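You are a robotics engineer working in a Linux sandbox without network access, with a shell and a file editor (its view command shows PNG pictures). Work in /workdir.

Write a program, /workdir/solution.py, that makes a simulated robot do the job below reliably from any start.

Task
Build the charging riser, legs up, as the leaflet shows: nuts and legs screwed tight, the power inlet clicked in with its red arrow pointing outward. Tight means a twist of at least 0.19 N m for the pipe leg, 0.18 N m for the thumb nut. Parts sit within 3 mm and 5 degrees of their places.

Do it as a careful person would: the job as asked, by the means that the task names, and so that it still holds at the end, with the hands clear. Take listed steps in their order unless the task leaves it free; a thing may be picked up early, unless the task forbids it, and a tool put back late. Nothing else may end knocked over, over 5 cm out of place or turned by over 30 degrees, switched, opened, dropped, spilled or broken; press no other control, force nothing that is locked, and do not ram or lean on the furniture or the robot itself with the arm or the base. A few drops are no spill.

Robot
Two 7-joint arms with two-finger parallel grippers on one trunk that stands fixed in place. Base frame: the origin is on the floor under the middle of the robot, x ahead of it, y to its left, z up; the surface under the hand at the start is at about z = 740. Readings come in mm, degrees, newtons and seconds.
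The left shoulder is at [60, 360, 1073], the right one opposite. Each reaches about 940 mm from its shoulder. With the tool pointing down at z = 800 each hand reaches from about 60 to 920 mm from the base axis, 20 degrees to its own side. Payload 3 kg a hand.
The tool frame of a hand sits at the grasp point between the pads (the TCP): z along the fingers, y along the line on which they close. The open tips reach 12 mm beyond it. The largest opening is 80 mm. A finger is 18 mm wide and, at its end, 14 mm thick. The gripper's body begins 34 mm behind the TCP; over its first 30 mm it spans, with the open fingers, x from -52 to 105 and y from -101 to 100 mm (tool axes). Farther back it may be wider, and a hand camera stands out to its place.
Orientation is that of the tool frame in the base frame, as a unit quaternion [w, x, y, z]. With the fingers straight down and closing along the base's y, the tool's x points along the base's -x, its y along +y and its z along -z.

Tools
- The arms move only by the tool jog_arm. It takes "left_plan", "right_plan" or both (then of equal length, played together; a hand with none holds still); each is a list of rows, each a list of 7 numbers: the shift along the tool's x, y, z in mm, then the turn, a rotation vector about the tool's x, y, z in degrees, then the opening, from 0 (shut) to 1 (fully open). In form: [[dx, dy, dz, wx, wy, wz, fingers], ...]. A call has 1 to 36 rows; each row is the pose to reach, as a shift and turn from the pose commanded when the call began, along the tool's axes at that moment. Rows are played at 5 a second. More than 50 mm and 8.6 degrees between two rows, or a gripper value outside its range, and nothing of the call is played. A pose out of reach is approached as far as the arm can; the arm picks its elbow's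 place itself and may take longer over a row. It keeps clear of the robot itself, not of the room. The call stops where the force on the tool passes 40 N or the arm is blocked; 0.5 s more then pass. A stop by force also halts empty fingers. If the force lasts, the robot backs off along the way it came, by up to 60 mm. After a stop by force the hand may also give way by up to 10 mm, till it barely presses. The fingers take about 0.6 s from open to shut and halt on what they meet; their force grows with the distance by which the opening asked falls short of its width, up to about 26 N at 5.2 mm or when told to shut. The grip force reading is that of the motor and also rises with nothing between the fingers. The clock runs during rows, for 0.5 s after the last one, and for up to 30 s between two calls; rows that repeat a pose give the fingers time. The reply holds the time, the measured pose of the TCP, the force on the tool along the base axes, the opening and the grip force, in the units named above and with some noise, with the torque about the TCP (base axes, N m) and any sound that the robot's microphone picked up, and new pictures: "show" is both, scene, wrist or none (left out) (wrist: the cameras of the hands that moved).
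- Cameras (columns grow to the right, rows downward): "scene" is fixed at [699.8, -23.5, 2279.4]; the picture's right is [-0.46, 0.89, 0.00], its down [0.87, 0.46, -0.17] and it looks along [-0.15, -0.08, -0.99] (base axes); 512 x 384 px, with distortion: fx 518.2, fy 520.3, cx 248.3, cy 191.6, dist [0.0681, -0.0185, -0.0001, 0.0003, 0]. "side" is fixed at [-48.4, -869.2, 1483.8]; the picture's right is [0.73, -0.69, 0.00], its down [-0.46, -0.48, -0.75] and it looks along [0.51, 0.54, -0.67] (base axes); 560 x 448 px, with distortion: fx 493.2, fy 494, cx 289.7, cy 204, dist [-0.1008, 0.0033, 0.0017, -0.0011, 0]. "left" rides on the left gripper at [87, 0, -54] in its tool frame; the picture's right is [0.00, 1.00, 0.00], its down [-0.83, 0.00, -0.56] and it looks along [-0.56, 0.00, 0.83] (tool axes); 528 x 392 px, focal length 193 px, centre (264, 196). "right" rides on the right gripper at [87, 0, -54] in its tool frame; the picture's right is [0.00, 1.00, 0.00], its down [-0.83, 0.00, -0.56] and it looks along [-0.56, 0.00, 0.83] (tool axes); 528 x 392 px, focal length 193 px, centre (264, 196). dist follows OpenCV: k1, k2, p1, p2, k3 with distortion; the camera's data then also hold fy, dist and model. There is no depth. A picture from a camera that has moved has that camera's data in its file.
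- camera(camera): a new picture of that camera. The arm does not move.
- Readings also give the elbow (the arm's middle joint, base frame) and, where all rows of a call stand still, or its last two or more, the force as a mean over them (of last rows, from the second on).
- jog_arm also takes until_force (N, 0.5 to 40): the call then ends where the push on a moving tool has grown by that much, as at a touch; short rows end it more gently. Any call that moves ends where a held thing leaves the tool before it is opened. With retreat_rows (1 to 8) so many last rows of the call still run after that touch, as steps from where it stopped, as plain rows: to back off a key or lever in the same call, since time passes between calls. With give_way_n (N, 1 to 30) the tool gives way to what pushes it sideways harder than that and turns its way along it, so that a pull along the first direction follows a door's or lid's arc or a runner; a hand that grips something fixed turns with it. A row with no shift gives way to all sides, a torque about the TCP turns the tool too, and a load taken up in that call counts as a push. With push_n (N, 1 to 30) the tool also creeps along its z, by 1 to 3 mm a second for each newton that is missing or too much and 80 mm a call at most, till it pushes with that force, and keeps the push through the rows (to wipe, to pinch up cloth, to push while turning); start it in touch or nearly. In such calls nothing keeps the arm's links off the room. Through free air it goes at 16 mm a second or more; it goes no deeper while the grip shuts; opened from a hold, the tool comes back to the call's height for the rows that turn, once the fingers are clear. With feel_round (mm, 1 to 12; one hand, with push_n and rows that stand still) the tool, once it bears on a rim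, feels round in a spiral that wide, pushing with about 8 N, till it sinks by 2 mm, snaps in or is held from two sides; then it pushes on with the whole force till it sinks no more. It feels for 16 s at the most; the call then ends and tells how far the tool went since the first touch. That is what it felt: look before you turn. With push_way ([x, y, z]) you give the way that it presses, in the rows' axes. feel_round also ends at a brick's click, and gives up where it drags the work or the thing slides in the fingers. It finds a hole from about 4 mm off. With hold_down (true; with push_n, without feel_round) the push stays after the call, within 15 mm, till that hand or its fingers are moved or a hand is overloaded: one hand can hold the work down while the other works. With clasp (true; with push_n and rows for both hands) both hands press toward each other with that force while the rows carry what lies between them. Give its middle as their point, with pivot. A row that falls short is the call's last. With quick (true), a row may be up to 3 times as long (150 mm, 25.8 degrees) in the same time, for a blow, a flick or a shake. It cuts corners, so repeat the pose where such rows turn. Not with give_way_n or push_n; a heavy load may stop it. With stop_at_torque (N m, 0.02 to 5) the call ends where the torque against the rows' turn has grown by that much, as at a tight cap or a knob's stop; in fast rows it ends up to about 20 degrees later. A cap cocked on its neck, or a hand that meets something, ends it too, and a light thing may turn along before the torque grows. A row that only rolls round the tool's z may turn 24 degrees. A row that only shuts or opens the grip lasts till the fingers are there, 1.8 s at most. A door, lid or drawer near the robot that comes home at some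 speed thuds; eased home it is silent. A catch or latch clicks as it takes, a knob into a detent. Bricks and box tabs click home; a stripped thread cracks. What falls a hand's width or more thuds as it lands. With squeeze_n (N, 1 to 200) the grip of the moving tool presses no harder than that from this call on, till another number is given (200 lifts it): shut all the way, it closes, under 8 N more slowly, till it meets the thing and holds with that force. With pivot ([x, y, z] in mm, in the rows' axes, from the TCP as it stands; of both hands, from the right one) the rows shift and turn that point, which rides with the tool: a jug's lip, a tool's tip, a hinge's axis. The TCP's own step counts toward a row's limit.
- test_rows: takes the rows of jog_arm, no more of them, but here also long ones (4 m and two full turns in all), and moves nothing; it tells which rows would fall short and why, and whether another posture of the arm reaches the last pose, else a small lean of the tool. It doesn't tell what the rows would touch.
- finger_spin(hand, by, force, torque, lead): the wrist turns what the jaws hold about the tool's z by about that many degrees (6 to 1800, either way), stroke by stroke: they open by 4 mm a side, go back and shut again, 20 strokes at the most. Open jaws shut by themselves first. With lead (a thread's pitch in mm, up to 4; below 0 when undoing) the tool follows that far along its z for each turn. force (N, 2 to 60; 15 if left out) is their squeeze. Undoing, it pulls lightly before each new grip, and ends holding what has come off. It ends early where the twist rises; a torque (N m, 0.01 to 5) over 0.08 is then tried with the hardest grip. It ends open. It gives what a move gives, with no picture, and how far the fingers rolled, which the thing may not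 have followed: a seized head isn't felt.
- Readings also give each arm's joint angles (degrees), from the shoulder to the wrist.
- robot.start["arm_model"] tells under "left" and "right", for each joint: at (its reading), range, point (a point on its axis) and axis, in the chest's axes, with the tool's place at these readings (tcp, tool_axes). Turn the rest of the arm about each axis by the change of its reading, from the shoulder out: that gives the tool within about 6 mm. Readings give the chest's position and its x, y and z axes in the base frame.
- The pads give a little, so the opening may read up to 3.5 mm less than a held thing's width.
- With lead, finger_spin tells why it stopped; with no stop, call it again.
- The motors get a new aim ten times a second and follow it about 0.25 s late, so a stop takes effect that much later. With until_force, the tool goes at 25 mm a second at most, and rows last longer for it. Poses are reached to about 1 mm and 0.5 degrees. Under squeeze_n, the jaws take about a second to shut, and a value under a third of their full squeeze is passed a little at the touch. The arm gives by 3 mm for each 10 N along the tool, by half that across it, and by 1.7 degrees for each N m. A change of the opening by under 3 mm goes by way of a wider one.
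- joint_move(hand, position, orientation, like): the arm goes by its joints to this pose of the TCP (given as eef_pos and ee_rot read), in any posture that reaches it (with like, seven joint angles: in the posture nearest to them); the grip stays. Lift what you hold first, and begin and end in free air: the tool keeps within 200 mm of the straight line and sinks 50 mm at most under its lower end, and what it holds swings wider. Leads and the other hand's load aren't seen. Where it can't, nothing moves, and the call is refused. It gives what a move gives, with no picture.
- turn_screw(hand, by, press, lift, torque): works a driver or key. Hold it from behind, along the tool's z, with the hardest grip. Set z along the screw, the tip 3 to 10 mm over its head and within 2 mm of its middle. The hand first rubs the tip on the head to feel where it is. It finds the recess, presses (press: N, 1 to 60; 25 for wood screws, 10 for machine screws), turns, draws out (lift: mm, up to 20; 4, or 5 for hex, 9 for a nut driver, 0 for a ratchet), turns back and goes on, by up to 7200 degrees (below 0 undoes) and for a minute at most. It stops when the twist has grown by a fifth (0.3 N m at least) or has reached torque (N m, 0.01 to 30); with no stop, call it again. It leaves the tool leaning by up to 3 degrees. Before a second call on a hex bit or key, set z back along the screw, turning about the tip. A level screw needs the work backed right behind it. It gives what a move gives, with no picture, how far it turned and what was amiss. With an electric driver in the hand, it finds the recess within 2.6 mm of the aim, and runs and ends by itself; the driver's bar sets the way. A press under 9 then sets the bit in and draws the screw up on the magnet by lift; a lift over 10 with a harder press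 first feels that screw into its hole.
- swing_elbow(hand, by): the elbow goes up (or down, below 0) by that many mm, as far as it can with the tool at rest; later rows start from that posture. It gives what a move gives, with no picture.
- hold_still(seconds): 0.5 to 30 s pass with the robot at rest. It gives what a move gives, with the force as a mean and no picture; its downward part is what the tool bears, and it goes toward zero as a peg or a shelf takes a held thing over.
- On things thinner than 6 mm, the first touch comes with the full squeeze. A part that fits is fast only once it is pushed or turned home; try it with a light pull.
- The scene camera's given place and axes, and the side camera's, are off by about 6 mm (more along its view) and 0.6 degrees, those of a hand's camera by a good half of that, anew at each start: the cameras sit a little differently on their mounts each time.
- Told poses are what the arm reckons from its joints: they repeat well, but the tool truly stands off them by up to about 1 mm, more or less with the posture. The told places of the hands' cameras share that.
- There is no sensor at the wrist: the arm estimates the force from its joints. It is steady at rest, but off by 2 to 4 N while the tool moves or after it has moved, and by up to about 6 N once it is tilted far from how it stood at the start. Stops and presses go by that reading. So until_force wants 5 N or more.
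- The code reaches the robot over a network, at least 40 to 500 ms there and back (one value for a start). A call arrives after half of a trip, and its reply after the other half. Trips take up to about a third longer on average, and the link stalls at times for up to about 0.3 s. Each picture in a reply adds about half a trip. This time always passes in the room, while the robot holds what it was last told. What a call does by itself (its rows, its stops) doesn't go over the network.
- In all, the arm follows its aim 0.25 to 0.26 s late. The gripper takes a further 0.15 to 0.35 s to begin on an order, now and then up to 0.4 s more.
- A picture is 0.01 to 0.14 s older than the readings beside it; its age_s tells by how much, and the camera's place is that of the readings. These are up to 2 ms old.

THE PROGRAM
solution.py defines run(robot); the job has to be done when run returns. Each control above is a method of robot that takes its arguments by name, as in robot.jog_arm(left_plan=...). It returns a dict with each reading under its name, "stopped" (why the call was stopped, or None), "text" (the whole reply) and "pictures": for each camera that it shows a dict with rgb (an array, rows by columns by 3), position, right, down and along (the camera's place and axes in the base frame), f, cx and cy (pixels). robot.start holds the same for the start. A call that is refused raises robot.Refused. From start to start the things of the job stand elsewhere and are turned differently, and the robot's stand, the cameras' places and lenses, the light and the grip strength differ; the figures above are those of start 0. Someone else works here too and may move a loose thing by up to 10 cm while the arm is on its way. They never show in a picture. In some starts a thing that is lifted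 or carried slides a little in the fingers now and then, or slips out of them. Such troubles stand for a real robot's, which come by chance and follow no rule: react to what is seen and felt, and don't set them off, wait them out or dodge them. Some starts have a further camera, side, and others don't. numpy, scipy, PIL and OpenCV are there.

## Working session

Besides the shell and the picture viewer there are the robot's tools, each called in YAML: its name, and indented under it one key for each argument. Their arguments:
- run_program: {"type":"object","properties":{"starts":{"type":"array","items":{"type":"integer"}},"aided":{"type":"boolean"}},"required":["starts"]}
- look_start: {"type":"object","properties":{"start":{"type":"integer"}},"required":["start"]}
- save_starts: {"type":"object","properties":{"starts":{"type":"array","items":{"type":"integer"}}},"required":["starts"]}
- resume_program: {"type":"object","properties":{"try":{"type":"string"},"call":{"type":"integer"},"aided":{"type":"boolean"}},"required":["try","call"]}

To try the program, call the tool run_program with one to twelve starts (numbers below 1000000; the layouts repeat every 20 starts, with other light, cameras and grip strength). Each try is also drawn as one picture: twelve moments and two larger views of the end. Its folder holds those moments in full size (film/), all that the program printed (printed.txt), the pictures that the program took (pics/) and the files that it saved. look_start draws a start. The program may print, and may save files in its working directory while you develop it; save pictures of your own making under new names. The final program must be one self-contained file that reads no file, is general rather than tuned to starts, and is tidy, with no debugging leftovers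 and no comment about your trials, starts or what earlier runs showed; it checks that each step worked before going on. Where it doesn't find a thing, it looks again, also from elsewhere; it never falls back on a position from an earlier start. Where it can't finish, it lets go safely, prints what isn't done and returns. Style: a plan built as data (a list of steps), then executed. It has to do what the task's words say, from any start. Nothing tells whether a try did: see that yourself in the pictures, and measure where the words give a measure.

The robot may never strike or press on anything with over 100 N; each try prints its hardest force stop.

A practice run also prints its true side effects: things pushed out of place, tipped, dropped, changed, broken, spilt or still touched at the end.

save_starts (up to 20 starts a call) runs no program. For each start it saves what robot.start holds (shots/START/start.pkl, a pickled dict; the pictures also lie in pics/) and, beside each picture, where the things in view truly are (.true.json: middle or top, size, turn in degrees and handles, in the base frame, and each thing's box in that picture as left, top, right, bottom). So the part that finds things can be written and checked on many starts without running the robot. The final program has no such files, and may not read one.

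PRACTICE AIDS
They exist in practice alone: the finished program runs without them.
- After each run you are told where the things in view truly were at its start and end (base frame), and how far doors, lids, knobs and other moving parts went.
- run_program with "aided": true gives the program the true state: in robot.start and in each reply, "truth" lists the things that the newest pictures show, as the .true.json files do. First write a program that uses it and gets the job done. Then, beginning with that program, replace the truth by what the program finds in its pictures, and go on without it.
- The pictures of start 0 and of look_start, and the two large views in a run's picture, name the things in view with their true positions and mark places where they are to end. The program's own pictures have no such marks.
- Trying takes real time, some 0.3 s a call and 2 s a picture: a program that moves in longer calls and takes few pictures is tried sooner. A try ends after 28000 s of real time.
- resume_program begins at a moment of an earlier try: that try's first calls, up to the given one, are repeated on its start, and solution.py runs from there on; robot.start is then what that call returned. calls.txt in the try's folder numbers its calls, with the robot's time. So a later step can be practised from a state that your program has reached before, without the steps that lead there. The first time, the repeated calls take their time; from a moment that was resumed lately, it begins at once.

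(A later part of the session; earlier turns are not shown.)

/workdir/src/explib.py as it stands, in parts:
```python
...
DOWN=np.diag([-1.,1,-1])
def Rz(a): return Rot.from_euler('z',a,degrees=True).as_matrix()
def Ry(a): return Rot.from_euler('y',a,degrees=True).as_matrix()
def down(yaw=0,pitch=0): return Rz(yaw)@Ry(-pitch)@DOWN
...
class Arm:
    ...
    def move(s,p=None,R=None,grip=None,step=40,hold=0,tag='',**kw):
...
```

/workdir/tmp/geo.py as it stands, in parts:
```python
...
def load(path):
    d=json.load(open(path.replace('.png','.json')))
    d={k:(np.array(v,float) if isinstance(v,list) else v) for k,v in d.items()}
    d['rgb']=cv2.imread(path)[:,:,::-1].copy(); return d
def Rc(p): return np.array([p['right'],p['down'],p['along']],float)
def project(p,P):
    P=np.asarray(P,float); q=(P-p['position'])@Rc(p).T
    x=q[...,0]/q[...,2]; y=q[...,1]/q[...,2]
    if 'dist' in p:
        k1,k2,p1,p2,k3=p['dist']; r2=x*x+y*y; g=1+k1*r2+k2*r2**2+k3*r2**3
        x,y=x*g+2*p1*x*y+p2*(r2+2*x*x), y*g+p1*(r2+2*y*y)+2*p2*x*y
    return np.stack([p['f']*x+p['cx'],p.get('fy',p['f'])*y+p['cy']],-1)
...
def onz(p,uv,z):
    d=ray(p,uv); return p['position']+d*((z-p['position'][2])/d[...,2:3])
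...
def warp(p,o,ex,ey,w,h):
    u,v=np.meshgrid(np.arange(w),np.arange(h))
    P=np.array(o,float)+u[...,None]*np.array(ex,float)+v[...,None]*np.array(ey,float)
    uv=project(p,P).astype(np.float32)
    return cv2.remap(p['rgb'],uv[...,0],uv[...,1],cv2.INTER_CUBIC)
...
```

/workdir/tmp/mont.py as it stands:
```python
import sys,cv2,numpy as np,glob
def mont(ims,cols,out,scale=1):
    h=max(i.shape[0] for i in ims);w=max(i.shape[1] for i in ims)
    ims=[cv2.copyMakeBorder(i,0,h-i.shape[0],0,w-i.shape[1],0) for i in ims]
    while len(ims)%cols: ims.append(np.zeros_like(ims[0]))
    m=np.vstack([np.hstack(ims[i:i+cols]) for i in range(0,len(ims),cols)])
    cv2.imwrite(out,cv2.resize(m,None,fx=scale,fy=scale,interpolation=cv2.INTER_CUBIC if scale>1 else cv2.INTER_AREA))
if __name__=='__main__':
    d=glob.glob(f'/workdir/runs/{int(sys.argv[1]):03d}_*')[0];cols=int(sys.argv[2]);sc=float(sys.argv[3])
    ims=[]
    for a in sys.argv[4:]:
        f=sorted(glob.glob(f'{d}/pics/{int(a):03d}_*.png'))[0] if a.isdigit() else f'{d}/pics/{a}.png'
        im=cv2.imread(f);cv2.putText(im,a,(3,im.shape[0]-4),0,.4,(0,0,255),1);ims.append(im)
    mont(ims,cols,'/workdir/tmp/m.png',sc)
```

View /workdir/tmp/m.png

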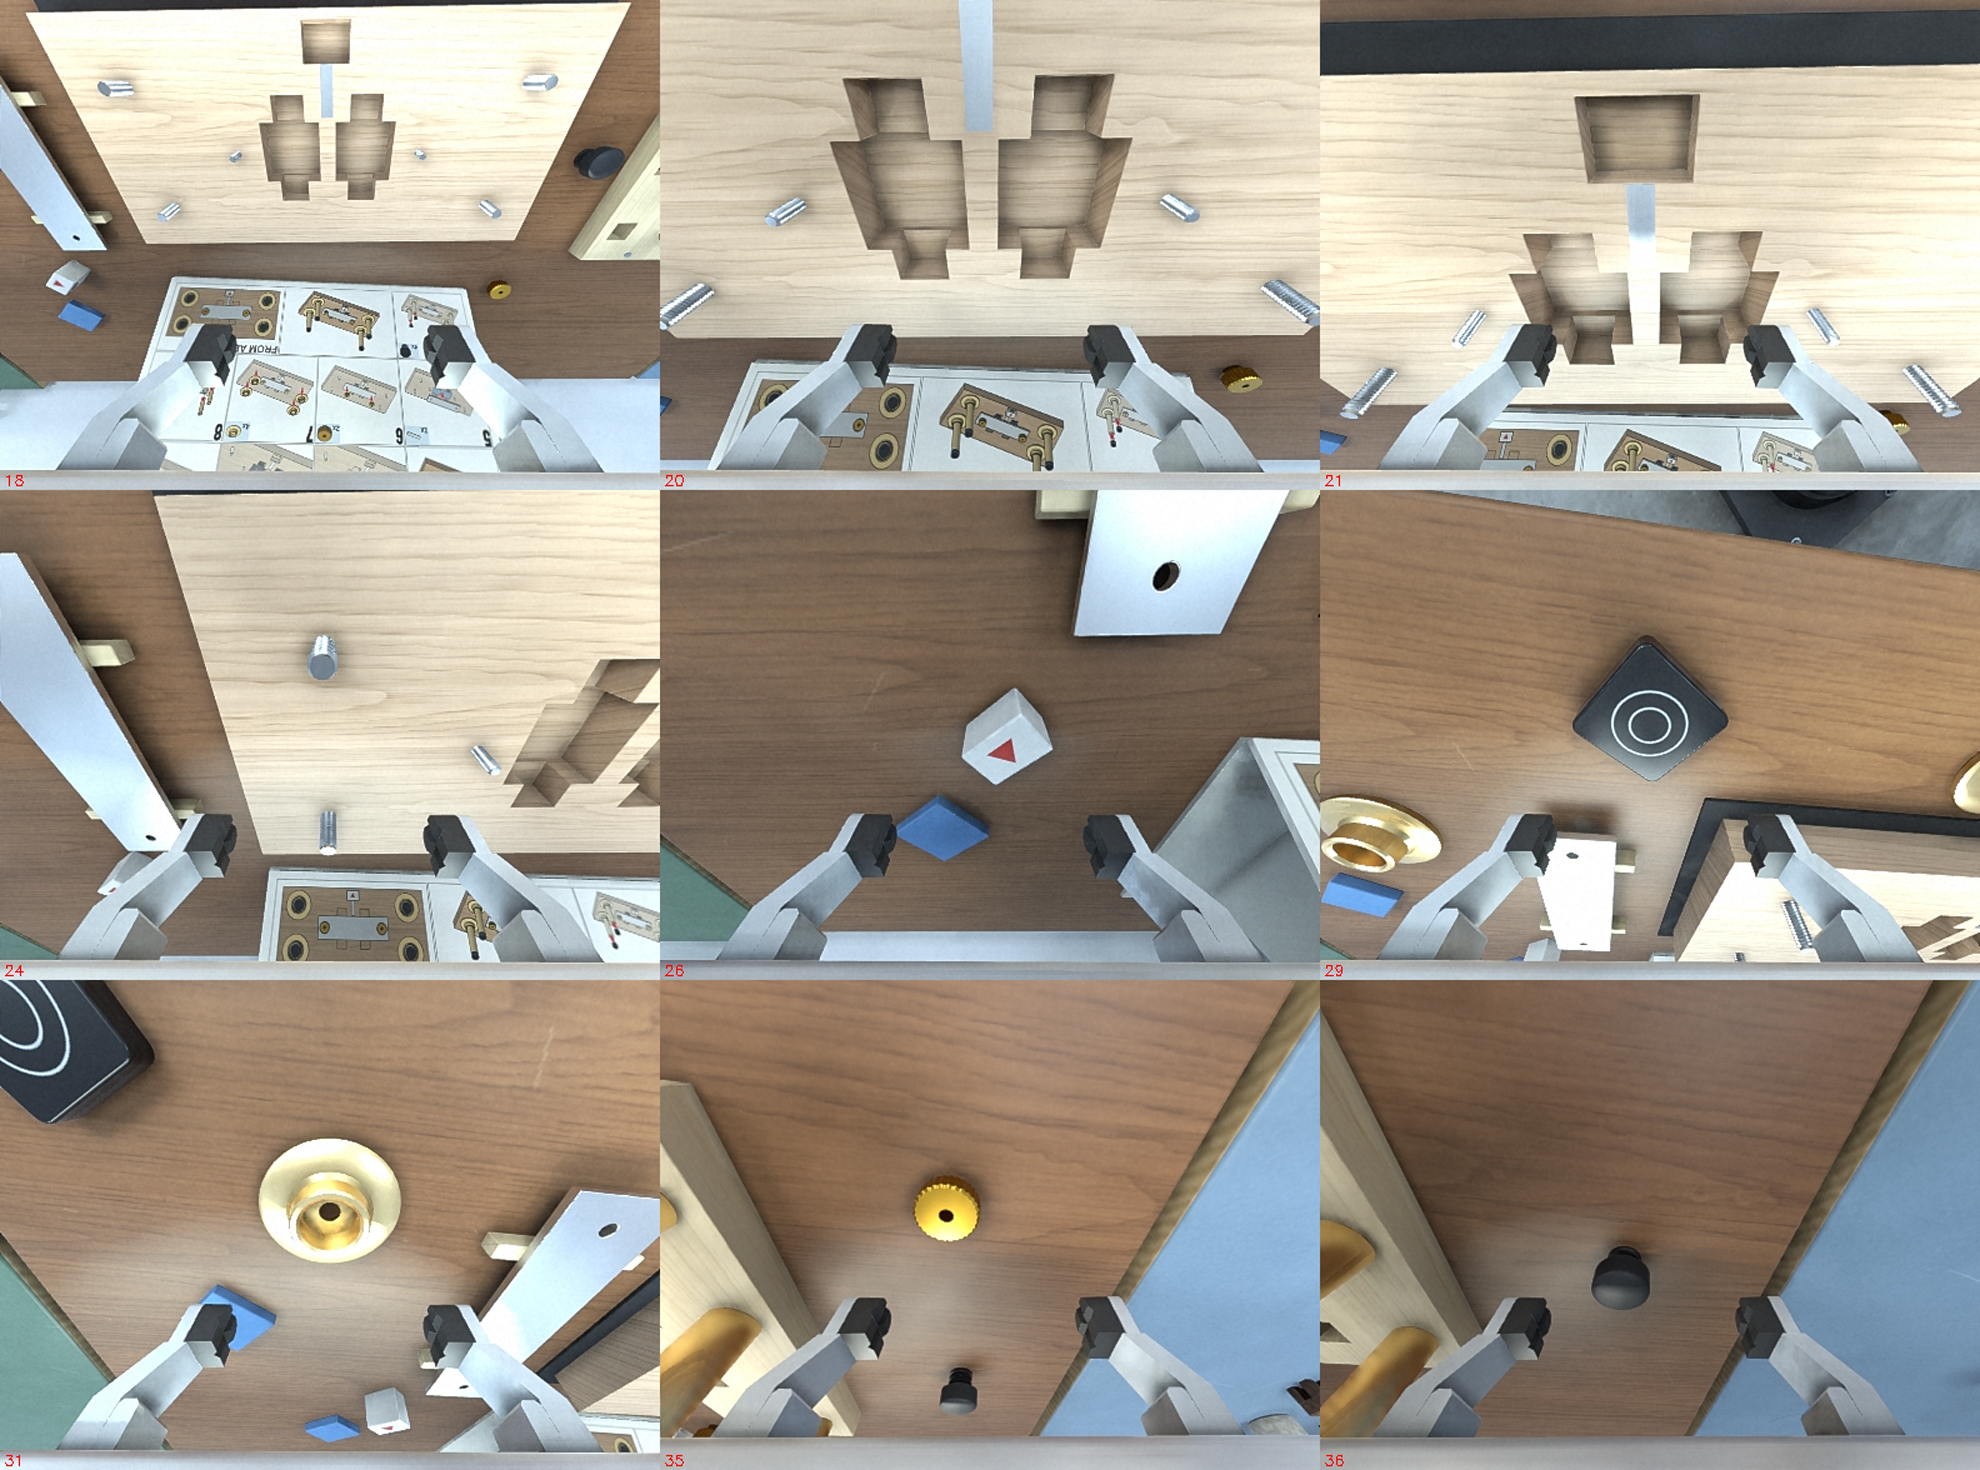

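```bash
cd /workdir/tmp; python3 -c "
import pickle,numpy as np
for s in range(20):
    d=pickle.load(open(f'/workdir/shots/{s}/start.pkl','rb'))
    P=d['pictures']
    print(s,[(c,P[c]['rgb'].shape[:2],P[c]['f'],P[c]['cx'],P[c]['cy'],P[c].get('dist')) for c in ('left','right')],P['scene']['position'],P['scene']['f'],P['side']['position'] if 'side' in P else None,d['chest position'],d['left_ee_rot'])
"
python3 -c "
from mont import *
mont([cv2.imread(f'/workdir/shots/{s}/pics/000_left.png') for s in range(20)],5,'m.png',.75)
mont([cv2.imread(f'/workdir/shots/{s}/pics/000_right.png') for s in range(20)],5,'m2.png',.75)"
```

```text
0 [('left', (392, 528), 193.2, 264.0, 196.0, None), ('right', (392, 528), 193.2, 264.0, 196.0, None)] [ 699.8  -23.5 2279.4] 518.2 [ -48.4 -869.2 1483.8] [-0.1, -0.3, 1073.1] [0.0, -0.001, 1.0, 0.0]
1 [('left', (392, 528), 193.2, 264.0, 196.0, None), ('right', (392, 528), 193.2, 264.0, 196.0, None)] [ 813.9    9.1 2247.1] 518.2 [ 196.7 1425.5 1831.6] [0.1, 0.1, 1073.0] [0.0, 0.0, 1.0, 0.0]
2 [('left', (392, 528), 193.2, 264.0, 196.0, None), ('right', (392, 528), 193.2, 264.0, 196.0, None)] [ 651.8  383.7 2215.4] 466.3 [  67.9 -759.5 1486.6] [0.0, -0.2, 1072.8] [0.0, 0.0, 1.0, 0.0]
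3 [('left', (392, 528), 193.2, 264.0, 196.0, None), ('right', (392, 528), 193.2, 264.0, 196.0, None)] [ 338.2  249.7 2238.8] 432.9 [ 146.7  691.9 1513.8] [-0.0, 0.0, 1072.9] [0.0, 0.0, 1.0, 0.0]
4 [('left', (392, 528), 193.2, 264.0, 196.0, None), ('right', (392, 528), 193.2, 264.0, 196.0, None)] [ 394.3  328.9 1820.1] 353.7 [  88.7 1008.3 1639.8] [0.1, -0.2, 1073.0] [0.001, -0.001, 1.0, 0.001]
5 [('left', (392, 528), 193.2, 264.0, 196.0, None), ('right', (392, 528), 193.2, 264.0, 196.0, None)] [ 176.4  418.4 2237.9] 518.2 [  98.8 -717.8 1566.2] [0.1, -0.0, 1073.1] [0.0, 0.0, 1.0, 0.0]
6 [('left', (392, 528), 193.2, 264.0, 196.0, None), ('right', (392, 528), 193.2, 264.0, 196.0, None)] [ 344.1  503.6 2189.2] 456.6 [ 103.5 1067.4 2284.9] [0.0, -0.0, 1072.9] [0.0, -0.001, 1.0, 0.0]
7 [('left', (392, 528), 193.2, 264.0, 196.0, None), ('right', (392, 528), 193.2, 264.0, 196.0, None)] [ 755.4 -415.4 1852.7] 317.8 [ -13.1 -363.  2175.1] [0.1, -0.1, 1073.1] [0.0, 0.0, 1.0, 0.0]
8 [('left', (392, 528), 193.2, 264.0, 196.0, None), ('right', (392, 528), 193.2, 264.0, 196.0, None)] [ 502.4  143.7 2279.8] 414.3 [ 262.7 1545.7 1812.8] [0.2, -0.1, 1073.1] [0.0, -0.001, 1.0, 0.0]
9 [('left', (392, 528), 193.2, 264.0, 196.0, None), ('right', (392, 528), 193.2, 264.0, 196.0, None)] [ 366.6  309.9 1895. ] 393.1 [-135.1 -647.7 1452.2] [0.1, -0.1, 1073.0] [0.0, -0.001, 1.0, 0.0]
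10 [('left', (392, 528), 193.2, 264.0, 196.0, None), ('right', (392, 528), 193.2, 264.0, 196.0, None)] [ 398.1  420.9 1836.8] 374.1 [ 175.  1012.6 2332.5] [-0.1, 0.0, 1072.9] [0.0, -0.001, 1.0, 0.0]
11 [('left', (392, 528), 193.2, 264.0, 196.0, None), ('right', (392, 528), 193.2, 264.0, 196.0, None)] [ 394.7  255.4 2259.8] 447.7 [-110.  -798.2 1549.2] [0.0, -0.0, 1072.9] [0.0, 0.0, 1.0, 0.0]
12 [('left', (392, 528), 193.2, 264.0, 196.0, None), ('right', (392, 528), 193.2, 264.0, 196.0, None)] [ 694.5 -124.6 2244.4] 493.3 [  92.1  774.7 1399.8] [-0.2, -0.2, 1073.1] [0.002, -0.003, 1.0, -0.001]
13 [('left', (392, 528), 193.2, 264.0, 196.0, None), ('right', (392, 528), 193.2, 264.0, 196.0, None)] [  93.9 -289.4 2206.7] 518.2 [ 563.6  873.9 1431.7] [0.0, -0.0, 1073.1] [0.001, -0.002, 1.0, -0.001]
14 [('left', (392, 528), 193.2, 264.0, 196.0, None), ('right', (392, 528), 193.2, 264.0, 196.0, None)] [ 935.5  -45.5 2224. ] 518.2 [ 134.2  772.4 1426.1] [-0.0, -0.1, 1073.1] [0.0, 0.0, 1.0, 0.0]
15 [('left', (392, 528), 193.2, 264.0, 196.0, None), ('right', (392, 528), 193.2, 264.0, 196.0, None)] [ 267.5 -308.1 1888.7] 349.5 [ 334.3  914.5 1255.3] [-0.1, -0.1, 1073.0] [0.0, 0.0, 1.0, 0.0]
16 [('left', (392, 528), 193.2, 264.0, 196.0, None), ('right', (392, 528), 193.2, 264.0, 196.0, None)] [ 162.   760.  1392.3] 386.3 [ -64.5 1375.2 1756.4] [0.2, 0.1, 1073.1] [-0.001, -0.001, 1.0, 0.0]
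17 [('left', (392, 528), 193.2, 264.0, 196.0, None), ('right', (392, 528), 193.2, 264.0, 196.0, None)] [ 377.8  438.8 1893.3] 349.8 [ 175.7 1126.6 2327.2] [-0.0, 0.1, 1073.1] [0.0, 0.0, 1.0, 0.0]
18 [('left', (392, 528), 193.2, 264.0, 196.0, None), ('right', (392, 528), 193.2, 264.0, 196.0, None)] [ 319.7  203.  1866. ] 408.1 [ 948.9  512.6 1605.7] [-0.1, -0.1, 1072.9] [0.0, 0.0, 1.0, 0.0]
19 [('left', (392, 528), 193.2, 264.0, 196.0, None), ('right', (392, 528), 193.2, 264.0, 196.0, None)] [ 924.6  -29.5 1861.6] 381.7 [ 284.5  614.6 1564.5] [-0.2, 0.1, 1073.0] [0.0, 0.0, 1.0, 0.0]
```

View /workdir/tmp/m.png

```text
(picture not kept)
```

View /workdir/tmp/m2.png

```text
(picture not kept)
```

```bash
cd /workdir; cat src/explib.py - > solution.py <<'E'
def run(robot):
    L,R=Arm(robot,'left'),Arm(robot,'right')
    log=[]
    def shot(A,p,M,grip=None):
        r=A.move(p,M,grip=grip,show='wrist',hold=2)
        log.append((A.name,{k:v for k,v in r.items()}))
    def aim(A,T,dist,yaw,pitch=0,off=40,roll=0):
        M=Rz(yaw)@Rot.from_euler('x',roll,degrees=True).as_matrix()@Ry(-pitch)@DOWN
        shot(A,np.array(T)-M@[off,0,dist],M)
    L.move([450,400,1050])
    C=[530,-133,768]
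    aim(R,C,230,-7)
    aim(R,C,110,-7)
    aim(R,C,110,-70)
    aim(R,C,110,83)
    aim(R,C,130,130)
    aim(R,C,110,30,pitch=20)
    aim(R,C,130,-7,pitch=-15)
    aim(R,C,120,-7,roll=25)
    aim(R,C,120,20,roll=-20)
    aim(R,C,45,-7,off=60)
    aim(R,C,45,83,off=60)
    aim(R,[520,-290,768],50,-7,off=30)
    aim(R,[520,-290,768],50,83,off=30)
    aim(R,[510,-435,768],90,83,off=60)
    aim(R,[657,-501,768],40,0,off=60)
    aim(R,[657,-501,768],40,83,off=30)
    shot(R,[500,-500,1000],down(0),grip=.5)
    shot(R,[500,-500,1000],down(0),grip=0)
    aim(L,C,230,-7)
    aim(L,C,110,-7)
    aim(L,C,110,50)
    aim(L,C,110,-97)
    aim(L,C,130,-140)
    aim(L,C,110,-40,pitch=20)
    aim(L,C,120,-7,roll=-25)
    aim(L,[560,30,768],50,-7,off=30)
    aim(L,[560,30,768],50,-97,off=30)
    L.move([540,30,980])
    aim(L,[545,266,875],60,-97,off=60)
    aim(L,[506,270,875],40,-7,off=87)
    aim(L,[545,266,875],60,83,off=-30)
    pickle.dump(log,open('log.pkl','wb'))
E
```

```text
(no output)
```

run_program:
  starts: [0]
  aided: true

```text
start 0: the program ran to its end; ended at 103 s after 32 calls; force stops 0; side effects: none; picture: runs/003_start0/film.png
truly, at the start (base frame, mm): leg flange middle [374.0, 35.0, 750.0], turned -93.0 degrees; foot glide middle [388.0, 147.0, 754.0], turned 138.0 degrees; leg flange middle [372.0, -72.0, 750.0], turned -102.0 degrees; foot glide middle [360.0, 218.0, 754.0], turned -178.0 degrees; leg flange middle [365.0, -170.0, 750.0], turned -96.0 degrees; foot glide middle [569.0, 132.0, 754.0], turned 32.0 degrees; leg flange middle [426.0, -558.0, 750.0], turned 90.0 degrees; foot glide middle [611.0, 388.0, 754.0], turned 45.0 degrees; charging coil unit middle [332.0, -377.0, 747.0], turned 48.0 degrees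; foam pad middle [735.0, -553.0, 744.0], turned -144.0 degrees; charging coil unit middle [351.0, -655.0, 747.0], turned -153.0 degrees; foam pad middle [518.0, -631.0, 744.0], turned 137.0 degrees; cover plate middle [510.0, -435.0, 754.0], turned -6.0 degrees; pipe leg middle [429.0, 278.0, 817.0], turned -96.0 degrees; pipe leg middle [506.0, 270.0, 817.0], turned -96.0 degrees; pipe leg middle [584.0, 262.0, 817.0], turned -96.0 degrees
truly, at the end (base frame, mm): leg flange middle [374.0, 35.0, 750.0], turned -93.0 degrees; foot glide middle [388.0, 147.0, 754.0], turned 138.0 degrees; leg flange middle [372.0, -72.0, 750.0], turned -102.0 degrees; foot glide middle [360.0, 218.0, 754.0], turned -178.0 degrees; leg flange middle [365.0, -170.0, 750.0], turned -96.0 degrees; foot glide middle [569.0, 132.0, 754.0], turned 32.0 degrees; leg flange middle [426.0, -558.0, 750.0], turned 90.0 degrees; foot glide middle [611.0, 388.0, 754.0], turned 45.0 degrees; charging coil unit middle [332.0, -377.0, 747.0], turned 48.0 degrees; foam pad middle [735.0, -553.0, 744.0], turned -144.0 degrees; charging coil unit middle [351.0, -655.0, 747.0], turned -153.0 degrees; foam pad middle [518.0, -631.0, 744.0], turned 137.0 degrees; cover plate middle [510.0, -435.0, 754.0], turned -6.0 degrees; pipe leg middle [429.0, 278.0, 817.0], turned -96.0 degrees; pipe leg middle [506.0, 270.0, 817.0], turned -96.0 degrees; pipe leg middle [584.0, 262.0, 817.0], turned -96.0 degrees
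 tool's z of: [330.0, -50.0]"]
 left t 74.6 p [ 525.  -173.2  877.5] err [-0.13 -0.5  -0.5 ] [ 0.32 -0.02  0.03] F [-0.9, -0.6, -2.0] T [-0.32, -0.39, 0.04] o 80.0 0.1 j [31.5, 42.9, 21.8, 87.4, -18.6, 53.4, -37.7] ["left joints allow a turn about the tool's z of: [190.0, -190.0]"]
 left t 77.3 p [ 498.9 -158.8  898. ] err [-0.46 -0.09  0.  ] [-0.11 -0.04 -0.12] F [0.7, -0.7, -0.8] T [-0.14, -0.21, -0.05] o 80.0 0.1 j [23.6, 38.3, 30.9, 95.6, -23.7, 52.6, -76.5] ["left joints allow a turn about the tool's z of: [150.0, -230.0]"]
 left t 81.3 p [ 529.3 -133.2  885.1] err [-0.67 -0.22  0.05] [-0.29  0.12  0.02] F [-1.3, 0.9, -0.8] T [-0.14, -0.35, 0.14] o 80.0 0.0 j [40.8, 30.2, 5.2, 112.5, -13.2, 17.8, 16.8] ["left joints allow a turn about the tool's z of: [260.0, -150.0]"]
 left t 84.0 p [575.6 -88.3 876.9] err [-0.28 -0.76  0.14] [-0.11  0.09 -0.07] F [0.1, -0.1, 0.9] T [-0.04, -0.27, 0.13] o 80.0 0.0 j [17.2, 35.3, 23.1, 106.2, 18.1, 29.9, 13.2] ["left joints allow a turn about the tool's z of: [270.0, -120.0]"]
 left t 86.3 p [589.6  26.8 818. ] err [-0.18  0.46  0.  ] [-0.12 -0.11 -0.11] F [-1.0, -1.0, 0.2] T [0.08, -0.42, 0.12] o 80.0 0.1 j [28.7, 34.3, 3.6, 109.9, -3.4, 35.8, 27.3] ["left joints allow a turn about the tool's z of: [270.0, -130.0]"]
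 left t 90.1 p [556.1  -0.1 817.9] err [-0.24 -0.32 -0.1 ] [ 0.07 -0.25  0.11] F [-1.1, -2.4, 0.2] T [0.17, -0.37, 0.1] o 80.0 0.0 j [15.3, 34.8, 20.9, 112.4, -20.4, 36.2, -47.4] ["left joints allow a turn about the tool's z of: [180.0, -210.0]"]
 left t 92.2 p [539.8  30.4 979.5] err [-0.2  0.4 -0.5] [-0.01 -0.16  0.11] F [-0.7, -1.0, -1.5] T [0.05, -0.21, 0.08] o 80.0 0.1 j [7.5, 13.0, 28.1, 117.7, -8.1, 50.9, -56.8] ["left joints allow a turn about the tool's z of: [180.0, -180.0]"]
 left t 94.4 p [537.4 207.  935.1] err [-0.29  0.55  0.1 ] [-0.07  0.25  0.03] F [-0.5, -2.6, 0.1] T [0.1, -0.31, 0.24] o 80.0 0.1 j [-3.9, 4.1, 21.6, 136.0, -2.2, 40.3, -77.7] ["left joints allow a turn about the tool's z of: [130.0, -190.0]"]
 left t 98.3 p [592.7 259.2 915.5] err [ 0.35 -0.2   0.5 ] [ 0.    0.   -0.11] F [0.0, -1.9, -0.9] T [-0.04, -0.26, 0.14] o 80.0 0.0 j [0.0, 12.1, 10.7, 128.5, -3.5, 39.7, 6.0] ["left joints allow a turn about the tool's z of: [250.0, -120.0]"]
 left t 102.2 p [541.7 235.8 934.9] err [ 0.36 -0.42 -0.1 ] [-0.01 -0.16 -0.22] F [0.0, 0.3, -1.0] T [-0.17, -0.22, 0.11] o 80.0 0.0 j [8.6, 3.1, 5.8, 137.1, -0.6, 39.5, 97.7] ["left joints allow a turn about the tool's z of: [300.0, -20.0]"]
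```

```bash
cd /workdir; ls runs/003_start0; cut -c1-85 runs/003_start0/printed.txt | head -24; cd tmp; python3 -c "
import pickle
from mont import *
log=pickle.load(open('../runs/003_start0/log.pkl','rb'))
ims=[np.ascontiguousarray(r['pictures'][n]['rgb'][:,:,::-1]) for n,r in log]
print(len(ims))
mont([ims[i] for i in (0,3,4,10,13,15,17,27,28)],3,'m.png',1.2)"
```

```text
calls.txt
film
film.png
log.pkl
pics
printed.txt
solution.py
 left t 2.5 p [ 450.   400.4 1050. ] err [0.  0.4 0. ] [-0.23 -0.   -0.11] F [0.0, -2
 right t 5.4 p [ 570.  -137.6  997.8] err [ 0.3   0.27 -0.2 ] [-0.22  0.13 -0.34] F [
 right t 7.4 p [ 569.9 -138.5  877.5] err [ 0.2  -0.63 -0.5 ] [-0.22  0.13 -0.22] F [
 right t 10.5 p [ 543.9 -170.7  878.3] err [ 0.22 -0.11  0.3 ] [ 0.13  0.19 -0.05] F 
 right t 15.9 p [534.8 -94.1 878.4] err [-0.07 -0.8   0.4 ] [ 0.02  0.32 -0.22] F [-0
 right t 18.6 p [ 504.5 -102.5  897.9] err [ 0.21 -0.14 -0.1 ] [-0.15 -0.31 -0.05] F 
 right t 22.6 p [ 530.6 -133.3  884.6] err [ 0.63 -0.28 -0.45] [-0.01  0.21 -0.22] F 
 right t 25.5 p [ 601.5 -142.1  883.2] err [-0.24 -0.29 -0.02] [0.02 0.2  0.06] F [1.
 right t 27.8 p [ 563.6 -188.5  876.5] err [ 0.08 -0.29 -0.26] [-0.24  0.05 -0.04] F 
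 right t 30.6 p [554.3 -81.  880.9] err [ 0.75 -0.25  0.14] [ 0.    0.02 -0.01] F [0.
 right t 33.1 p [ 589.9 -140.6  813.5] err [ 0.35 -0.29  0.5 ] [0.01 0.23 0.23] F [0.
 right t 37.0 p [537.6 -73.9 812.7] err [ 0.29 -0.45 -0.3 ] [-0.16  0.01  0.03] F [0.
 right t 40.8 p [ 549.6 -293.6  818. ] err [-0.18  0.06  0.  ] [0.24 0.1  0.  ] F [1.
 right t 44.7 p [ 523.4 -260.7  817.9] err [-0.26 -0.48 -0.1 ] [-0.08  0.09 -0.13] F 
 right t 46.9 p [ 517.3 -375.4  858.4] err [-0.01  0.05  0.4 ] [-0.16  0.01 -0.13] F 
 right t 50.6 p [ 716.4 -501.4  807.9] err [-0.6 -0.4 -0.1] [-0.11  0.    0.11] F [1.
 right t 54.3 p [ 660.6 -471.3  808.1] err [-0.06 -0.08  0.1 ] [-0.08  0.09 -0.06] F 
 right t 57.9 p [ 499.6 -499.7  999.9] err [-0.4  0.3 -0.1] [ 0.   -0.11  0.23] F [1.
 right t 60.0 p [ 499.8 -499.7  999.9] err [-0.2  0.3 -0.1] [ 0.   -0.11  0.23] F [1.
 left t 64.2 p [ 569.1 -138.6  997.8] err [-0.6  -0.73 -0.2 ] [-0.23  0.01 -0.11] F [
 left t 66.3 p [ 569.3 -137.9  877.2] err [-0.4  -0.03 -0.8 ] [-0.23  0.01 -0.11] F [
 left t 69.4 p [ 555.3 -103.   878. ] err [-0.41 -0.64  0.  ] [-0.1  -0.05 -0.2 ] F [
 left t 74.6 p [ 525.  -173.2  877.5] err [-0.13 -0.5  -0.5 ] [ 0.32 -0.02  0.03] F [
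 left t 77.3 p [ 498.9 -158.8  898. ] err [-0.46 -0.09  0.  ] [-0.11 -0.04 -0.12] F [
30
```

View /workdir/tmp/m.png

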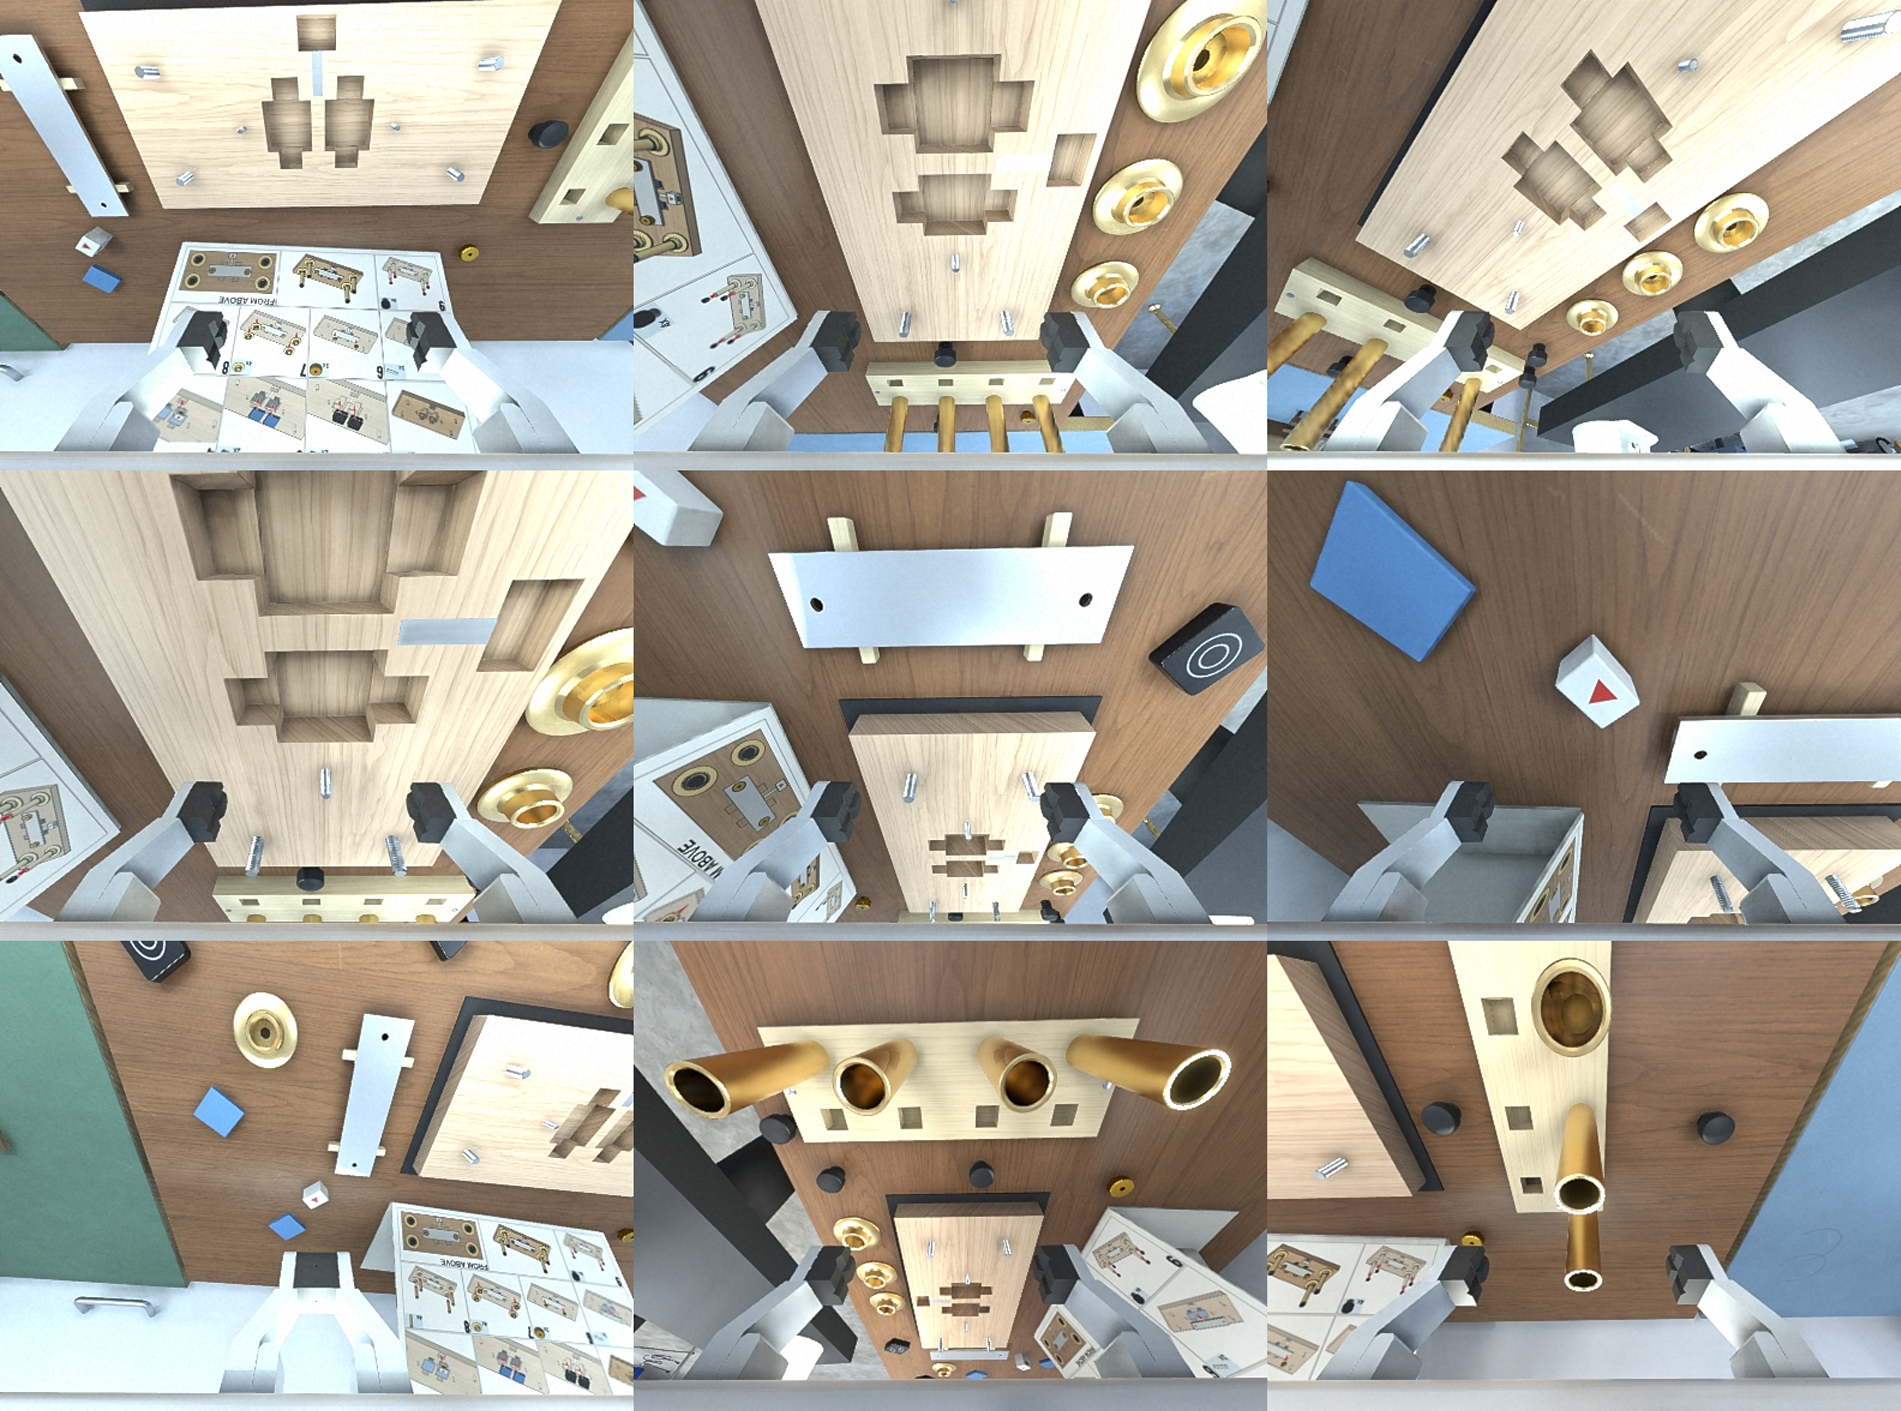

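```bash
cd /workdir/tmp; cat > cal0.py <<'E'
from geo import *
from scipy.spatial.transform import Rotation as Rot
from scipy.optimize import least_squares
np.set_printoptions(precision=3,suppress=True,linewidth=160)
log=pickle.load(open('../runs/003_start0/log.pkl','rb'))
def fix(p,m):
    R=Rc(p).T; R2=R@Rot.from_rotvec(np.radians(m[3:6])).as_matrix()
    return dict(p,position=p['position']+R@m[:3],right=R2[:,0],down=R2[:,1],along=R2[:,2])
pics=[r['pictures'][n] for n,r in log]
a=np.radians(-7.3);ex=np.array([np.cos(a),np.sin(a),0]);ey=np.array([-ex[1],ex[0],0]);C=np.array([540,-133,0.])
def calib(idx):
    m=np.zeros(6);z=768.
    for it,(k,win,sr) in enumerate([(1,24,14),(.5,30,5),(.5,24,4)]):
        O=C+[0,0,z]-ex*100-ey*210
        W=[]
        for i in idx:
            g=warp(fix(pics[i],m),O,ey*k,ex*k,int(420/k),int(200/k)).astype(np.float32).mean(2)
            W.append(cv2.GaussianBlur(g,(0,0),1)-cv2.GaussianBlur(g,(0,0),6))
        obs=[]
        pts=cv2.goodFeaturesToTrack(W[1],150,.002,10/k,blockSize=9).reshape(-1,2).astype(int)
        for u,v in pts:
            if min(u,v)<win+sr or u+win+sr>=W[1].shape[1] or v+win+sr>=W[1].shape[0]: continue
            if it and abs(u*k-210)<72 and -100<v*k-100<62: continue
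            T=W[1][v-win:v+win+1,u-win:u+win+1]
            for j,i in enumerate(idx):
                if j==1: continue
                S=cv2.matchTemplate(W[j][v-win-sr:v+win+sr+1,u-win-sr:u+win+sr+1],T,cv2.TM_CCOEFF_NORMED)
                y,x=np.unravel_index(S.argmax(),S.shape)
                if S.max()<.7 or min(x,y)==0 or max(x,y)==2*sr: continue
                dx=(S[y,x-1]-S[y,x+1])/(2*(S[y,x-1]+S[y,x+1]-2*S[y,x]));dy=(S[y-1,x]-S[y+1,x])/(2*(S[y-1,x]+S[y+1,x]-2*S[y,x]))
                obs.append((i,project(fix(pics[idx[1]],m),O+u*k*ey+v*k*ex),project(fix(pics[i],m),O+(u+x+dx-sr)*k*ey+(v+y+dy-sr)*k*ex)))
        I=np.array([o[0] for o in obs]);A=np.array([o[1] for o in obs]);B=np.array([o[2] for o in obs])
        def res(q):
            P=onz(fix(pics[idx[1]],q),A,q[6]);out=np.zeros((len(A),2))
            for i in set(I): out[I==i]=project(fix(pics[i],q),P[I==i])-B[I==i]
            return out.ravel()
        s=least_squares(res,np.r_[m,z],loss='soft_l1',f_scale=.3);m,z=s.x[:6],s.x[6]
        print(len(obs),s.x,np.median(abs(s.fun)))
    r=s.fun.reshape(-1,2)
    for i in sorted(set(I)): print(i,(I==i).sum(),np.median(r[I==i],0),np.median(abs(r[I==i]-np.median(r[I==i],0))))
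    return m,z
if __name__=='__main__':
    mr,zr=calib(list(range(13)));ml,zl=calib(list(range(18,27)))
    pickle.dump((mr,zr,ml,zl),open('cal0.pkl','wb'))
    offs=[];Rs=[]
    for n,r in log:
        q=r[n+'_ee_rot'];R=Rot.from_quat([*q[1:],q[0]]).as_matrix();p=r['pictures'][n]
        offs.append(R.T@(p['position']-r[n+'_eef_pos']));Rs.append(Rc(p)@R)
    np.set_printoptions(precision=5)
    print(np.mean(offs[:18],0),np.mean(offs[18:],0),np.std(offs[:18],0));print(np.mean(Rs[:18],0));print(np.mean(Rs[18:],0))
    for s in range(6):
        r=pickle.load(open(f'../shots/{s}/start.pkl','rb'))
        for n in ('left','right'):
            q=r[n+'_ee_rot'];R=Rot.from_quat([*q[1:],q[0]]).as_matrix();p=r['pictures'][n]
            print(s,n,R.T@(p['position']-r[n+'_eef_pos']),(Rc(p)@R)[2])
E
python3 cal0.py
```

```text
633 [  0.448  -1.763   2.557   0.142  -0.076  -0.273 770.024] 0.2017407522156276
163 [  0.739  -1.885   2.178   0.084  -0.129  -0.259 770.733] 0.2235403854067357
160 [  0.565  -1.815   2.12    0.107  -0.067  -0.245 770.709] 0.20811129362424197
0 17 [0.023 0.012] 0.059962897749372246
2 12 [-0.292  0.089] 0.09387569909591775
3 8 [ 0.038 -0.062] 0.10090722464822477
4 8 [-0.159  0.092] 0.11431311171301672
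5 20 [ 0.    -0.101] 0.32620426169241057
6 15 [-0.175 -0.153] 0.0719522311981251
7 19 [ 0.235 -0.33 ] 0.22817398354053609
8 24 [-0.105 -0.123] 0.22935985160113148
9 11 [ 0.173 -0.361] 0.16881520647265802
10 5 [-0.02  -0.158] 0.11395053251268905
11 9 [-0.056 -0.143] 0.06393743114330164
12 12 [-0.024  0.009] 0.185743231250882
380 [  2.821   0.691   1.402  -0.183   0.177   0.301 769.192] 0.19860760907867103
82 [  2.606   0.17    1.1    -0.34    0.22    0.298 769.744] 0.20538250625241972
97 [  2.83    0.488   0.853  -0.312   0.157   0.276 770.196] 0.21507461711482279
18 17 [ 0.339 -0.007] 0.08164300366314592
20 14 [ 0.301 -0.032] 0.1876910974207746
21 6 [0.078 0.058] 0.08830387087445501
22 7 [-0.212 -0.305] 0.11671427662244582
23 14 [0.544 0.01 ] 0.2858222294315169
24 17 [-0.117 -0.35 ] 0.15267747805634713
25 10 [0.016 0.085] 0.15479099306480748
26 12 [ 0.002 -0.019] 0.11965040030324303
[ 87.13504   0.02345 -53.24913] [ 86.46438   0.30345 -53.01522] [0.35919 0.52367 0.14389]
[[ 0.00004  0.99998 -0.00091]
 [-0.82695 -0.00047 -0.56228]
 [-0.56227  0.00075  0.82692]]
[[ 0.00027  0.99999 -0.00047]
 [-0.82736 -0.00004 -0.56166]
 [-0.56169  0.00052  0.82735]]
0 left [ 86.19943   0.3724  -52.9    ] [-0.5612   0.00008  0.8277 ]
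0 right [ 87.19323  -0.1     -53.47449] [-0.56085  0.0002   0.82802]
1 left [ 86.8   0.6 -52.9] [-0.5622 -0.0008  0.8271]
1 right [ 86.69525  -0.8265  -53.3735 ] [-0.56165 -0.00002  0.82732]
2 left [ 86.2  -0.6 -52.8] [-0.5612  0.0001  0.8277]
2 right [ 86.99903   0.574   -53.2    ] [-0.5613  -0.00102  0.8276 ]
3 left [ 86.1  -0.2 -52.8] [-0.562   0.0017  0.8272]
3 right [ 87.4   0.1 -53.1] [-0.5614  0.0014  0.8274]
4 left [ 85.89435   0.27727 -52.77162] [-0.56105 -0.00138  0.82782]
4 right [ 87.30083  -0.3254  -53.4    ] [-0.5617  -0.00152  0.8274 ]
5 left [ 86.2   0.4 -53. ] [-0.5618 -0.0001  0.8273]
5 right [ 87.2  -0.8 -53.5] [-0.562   0.0005  0.8271]
```

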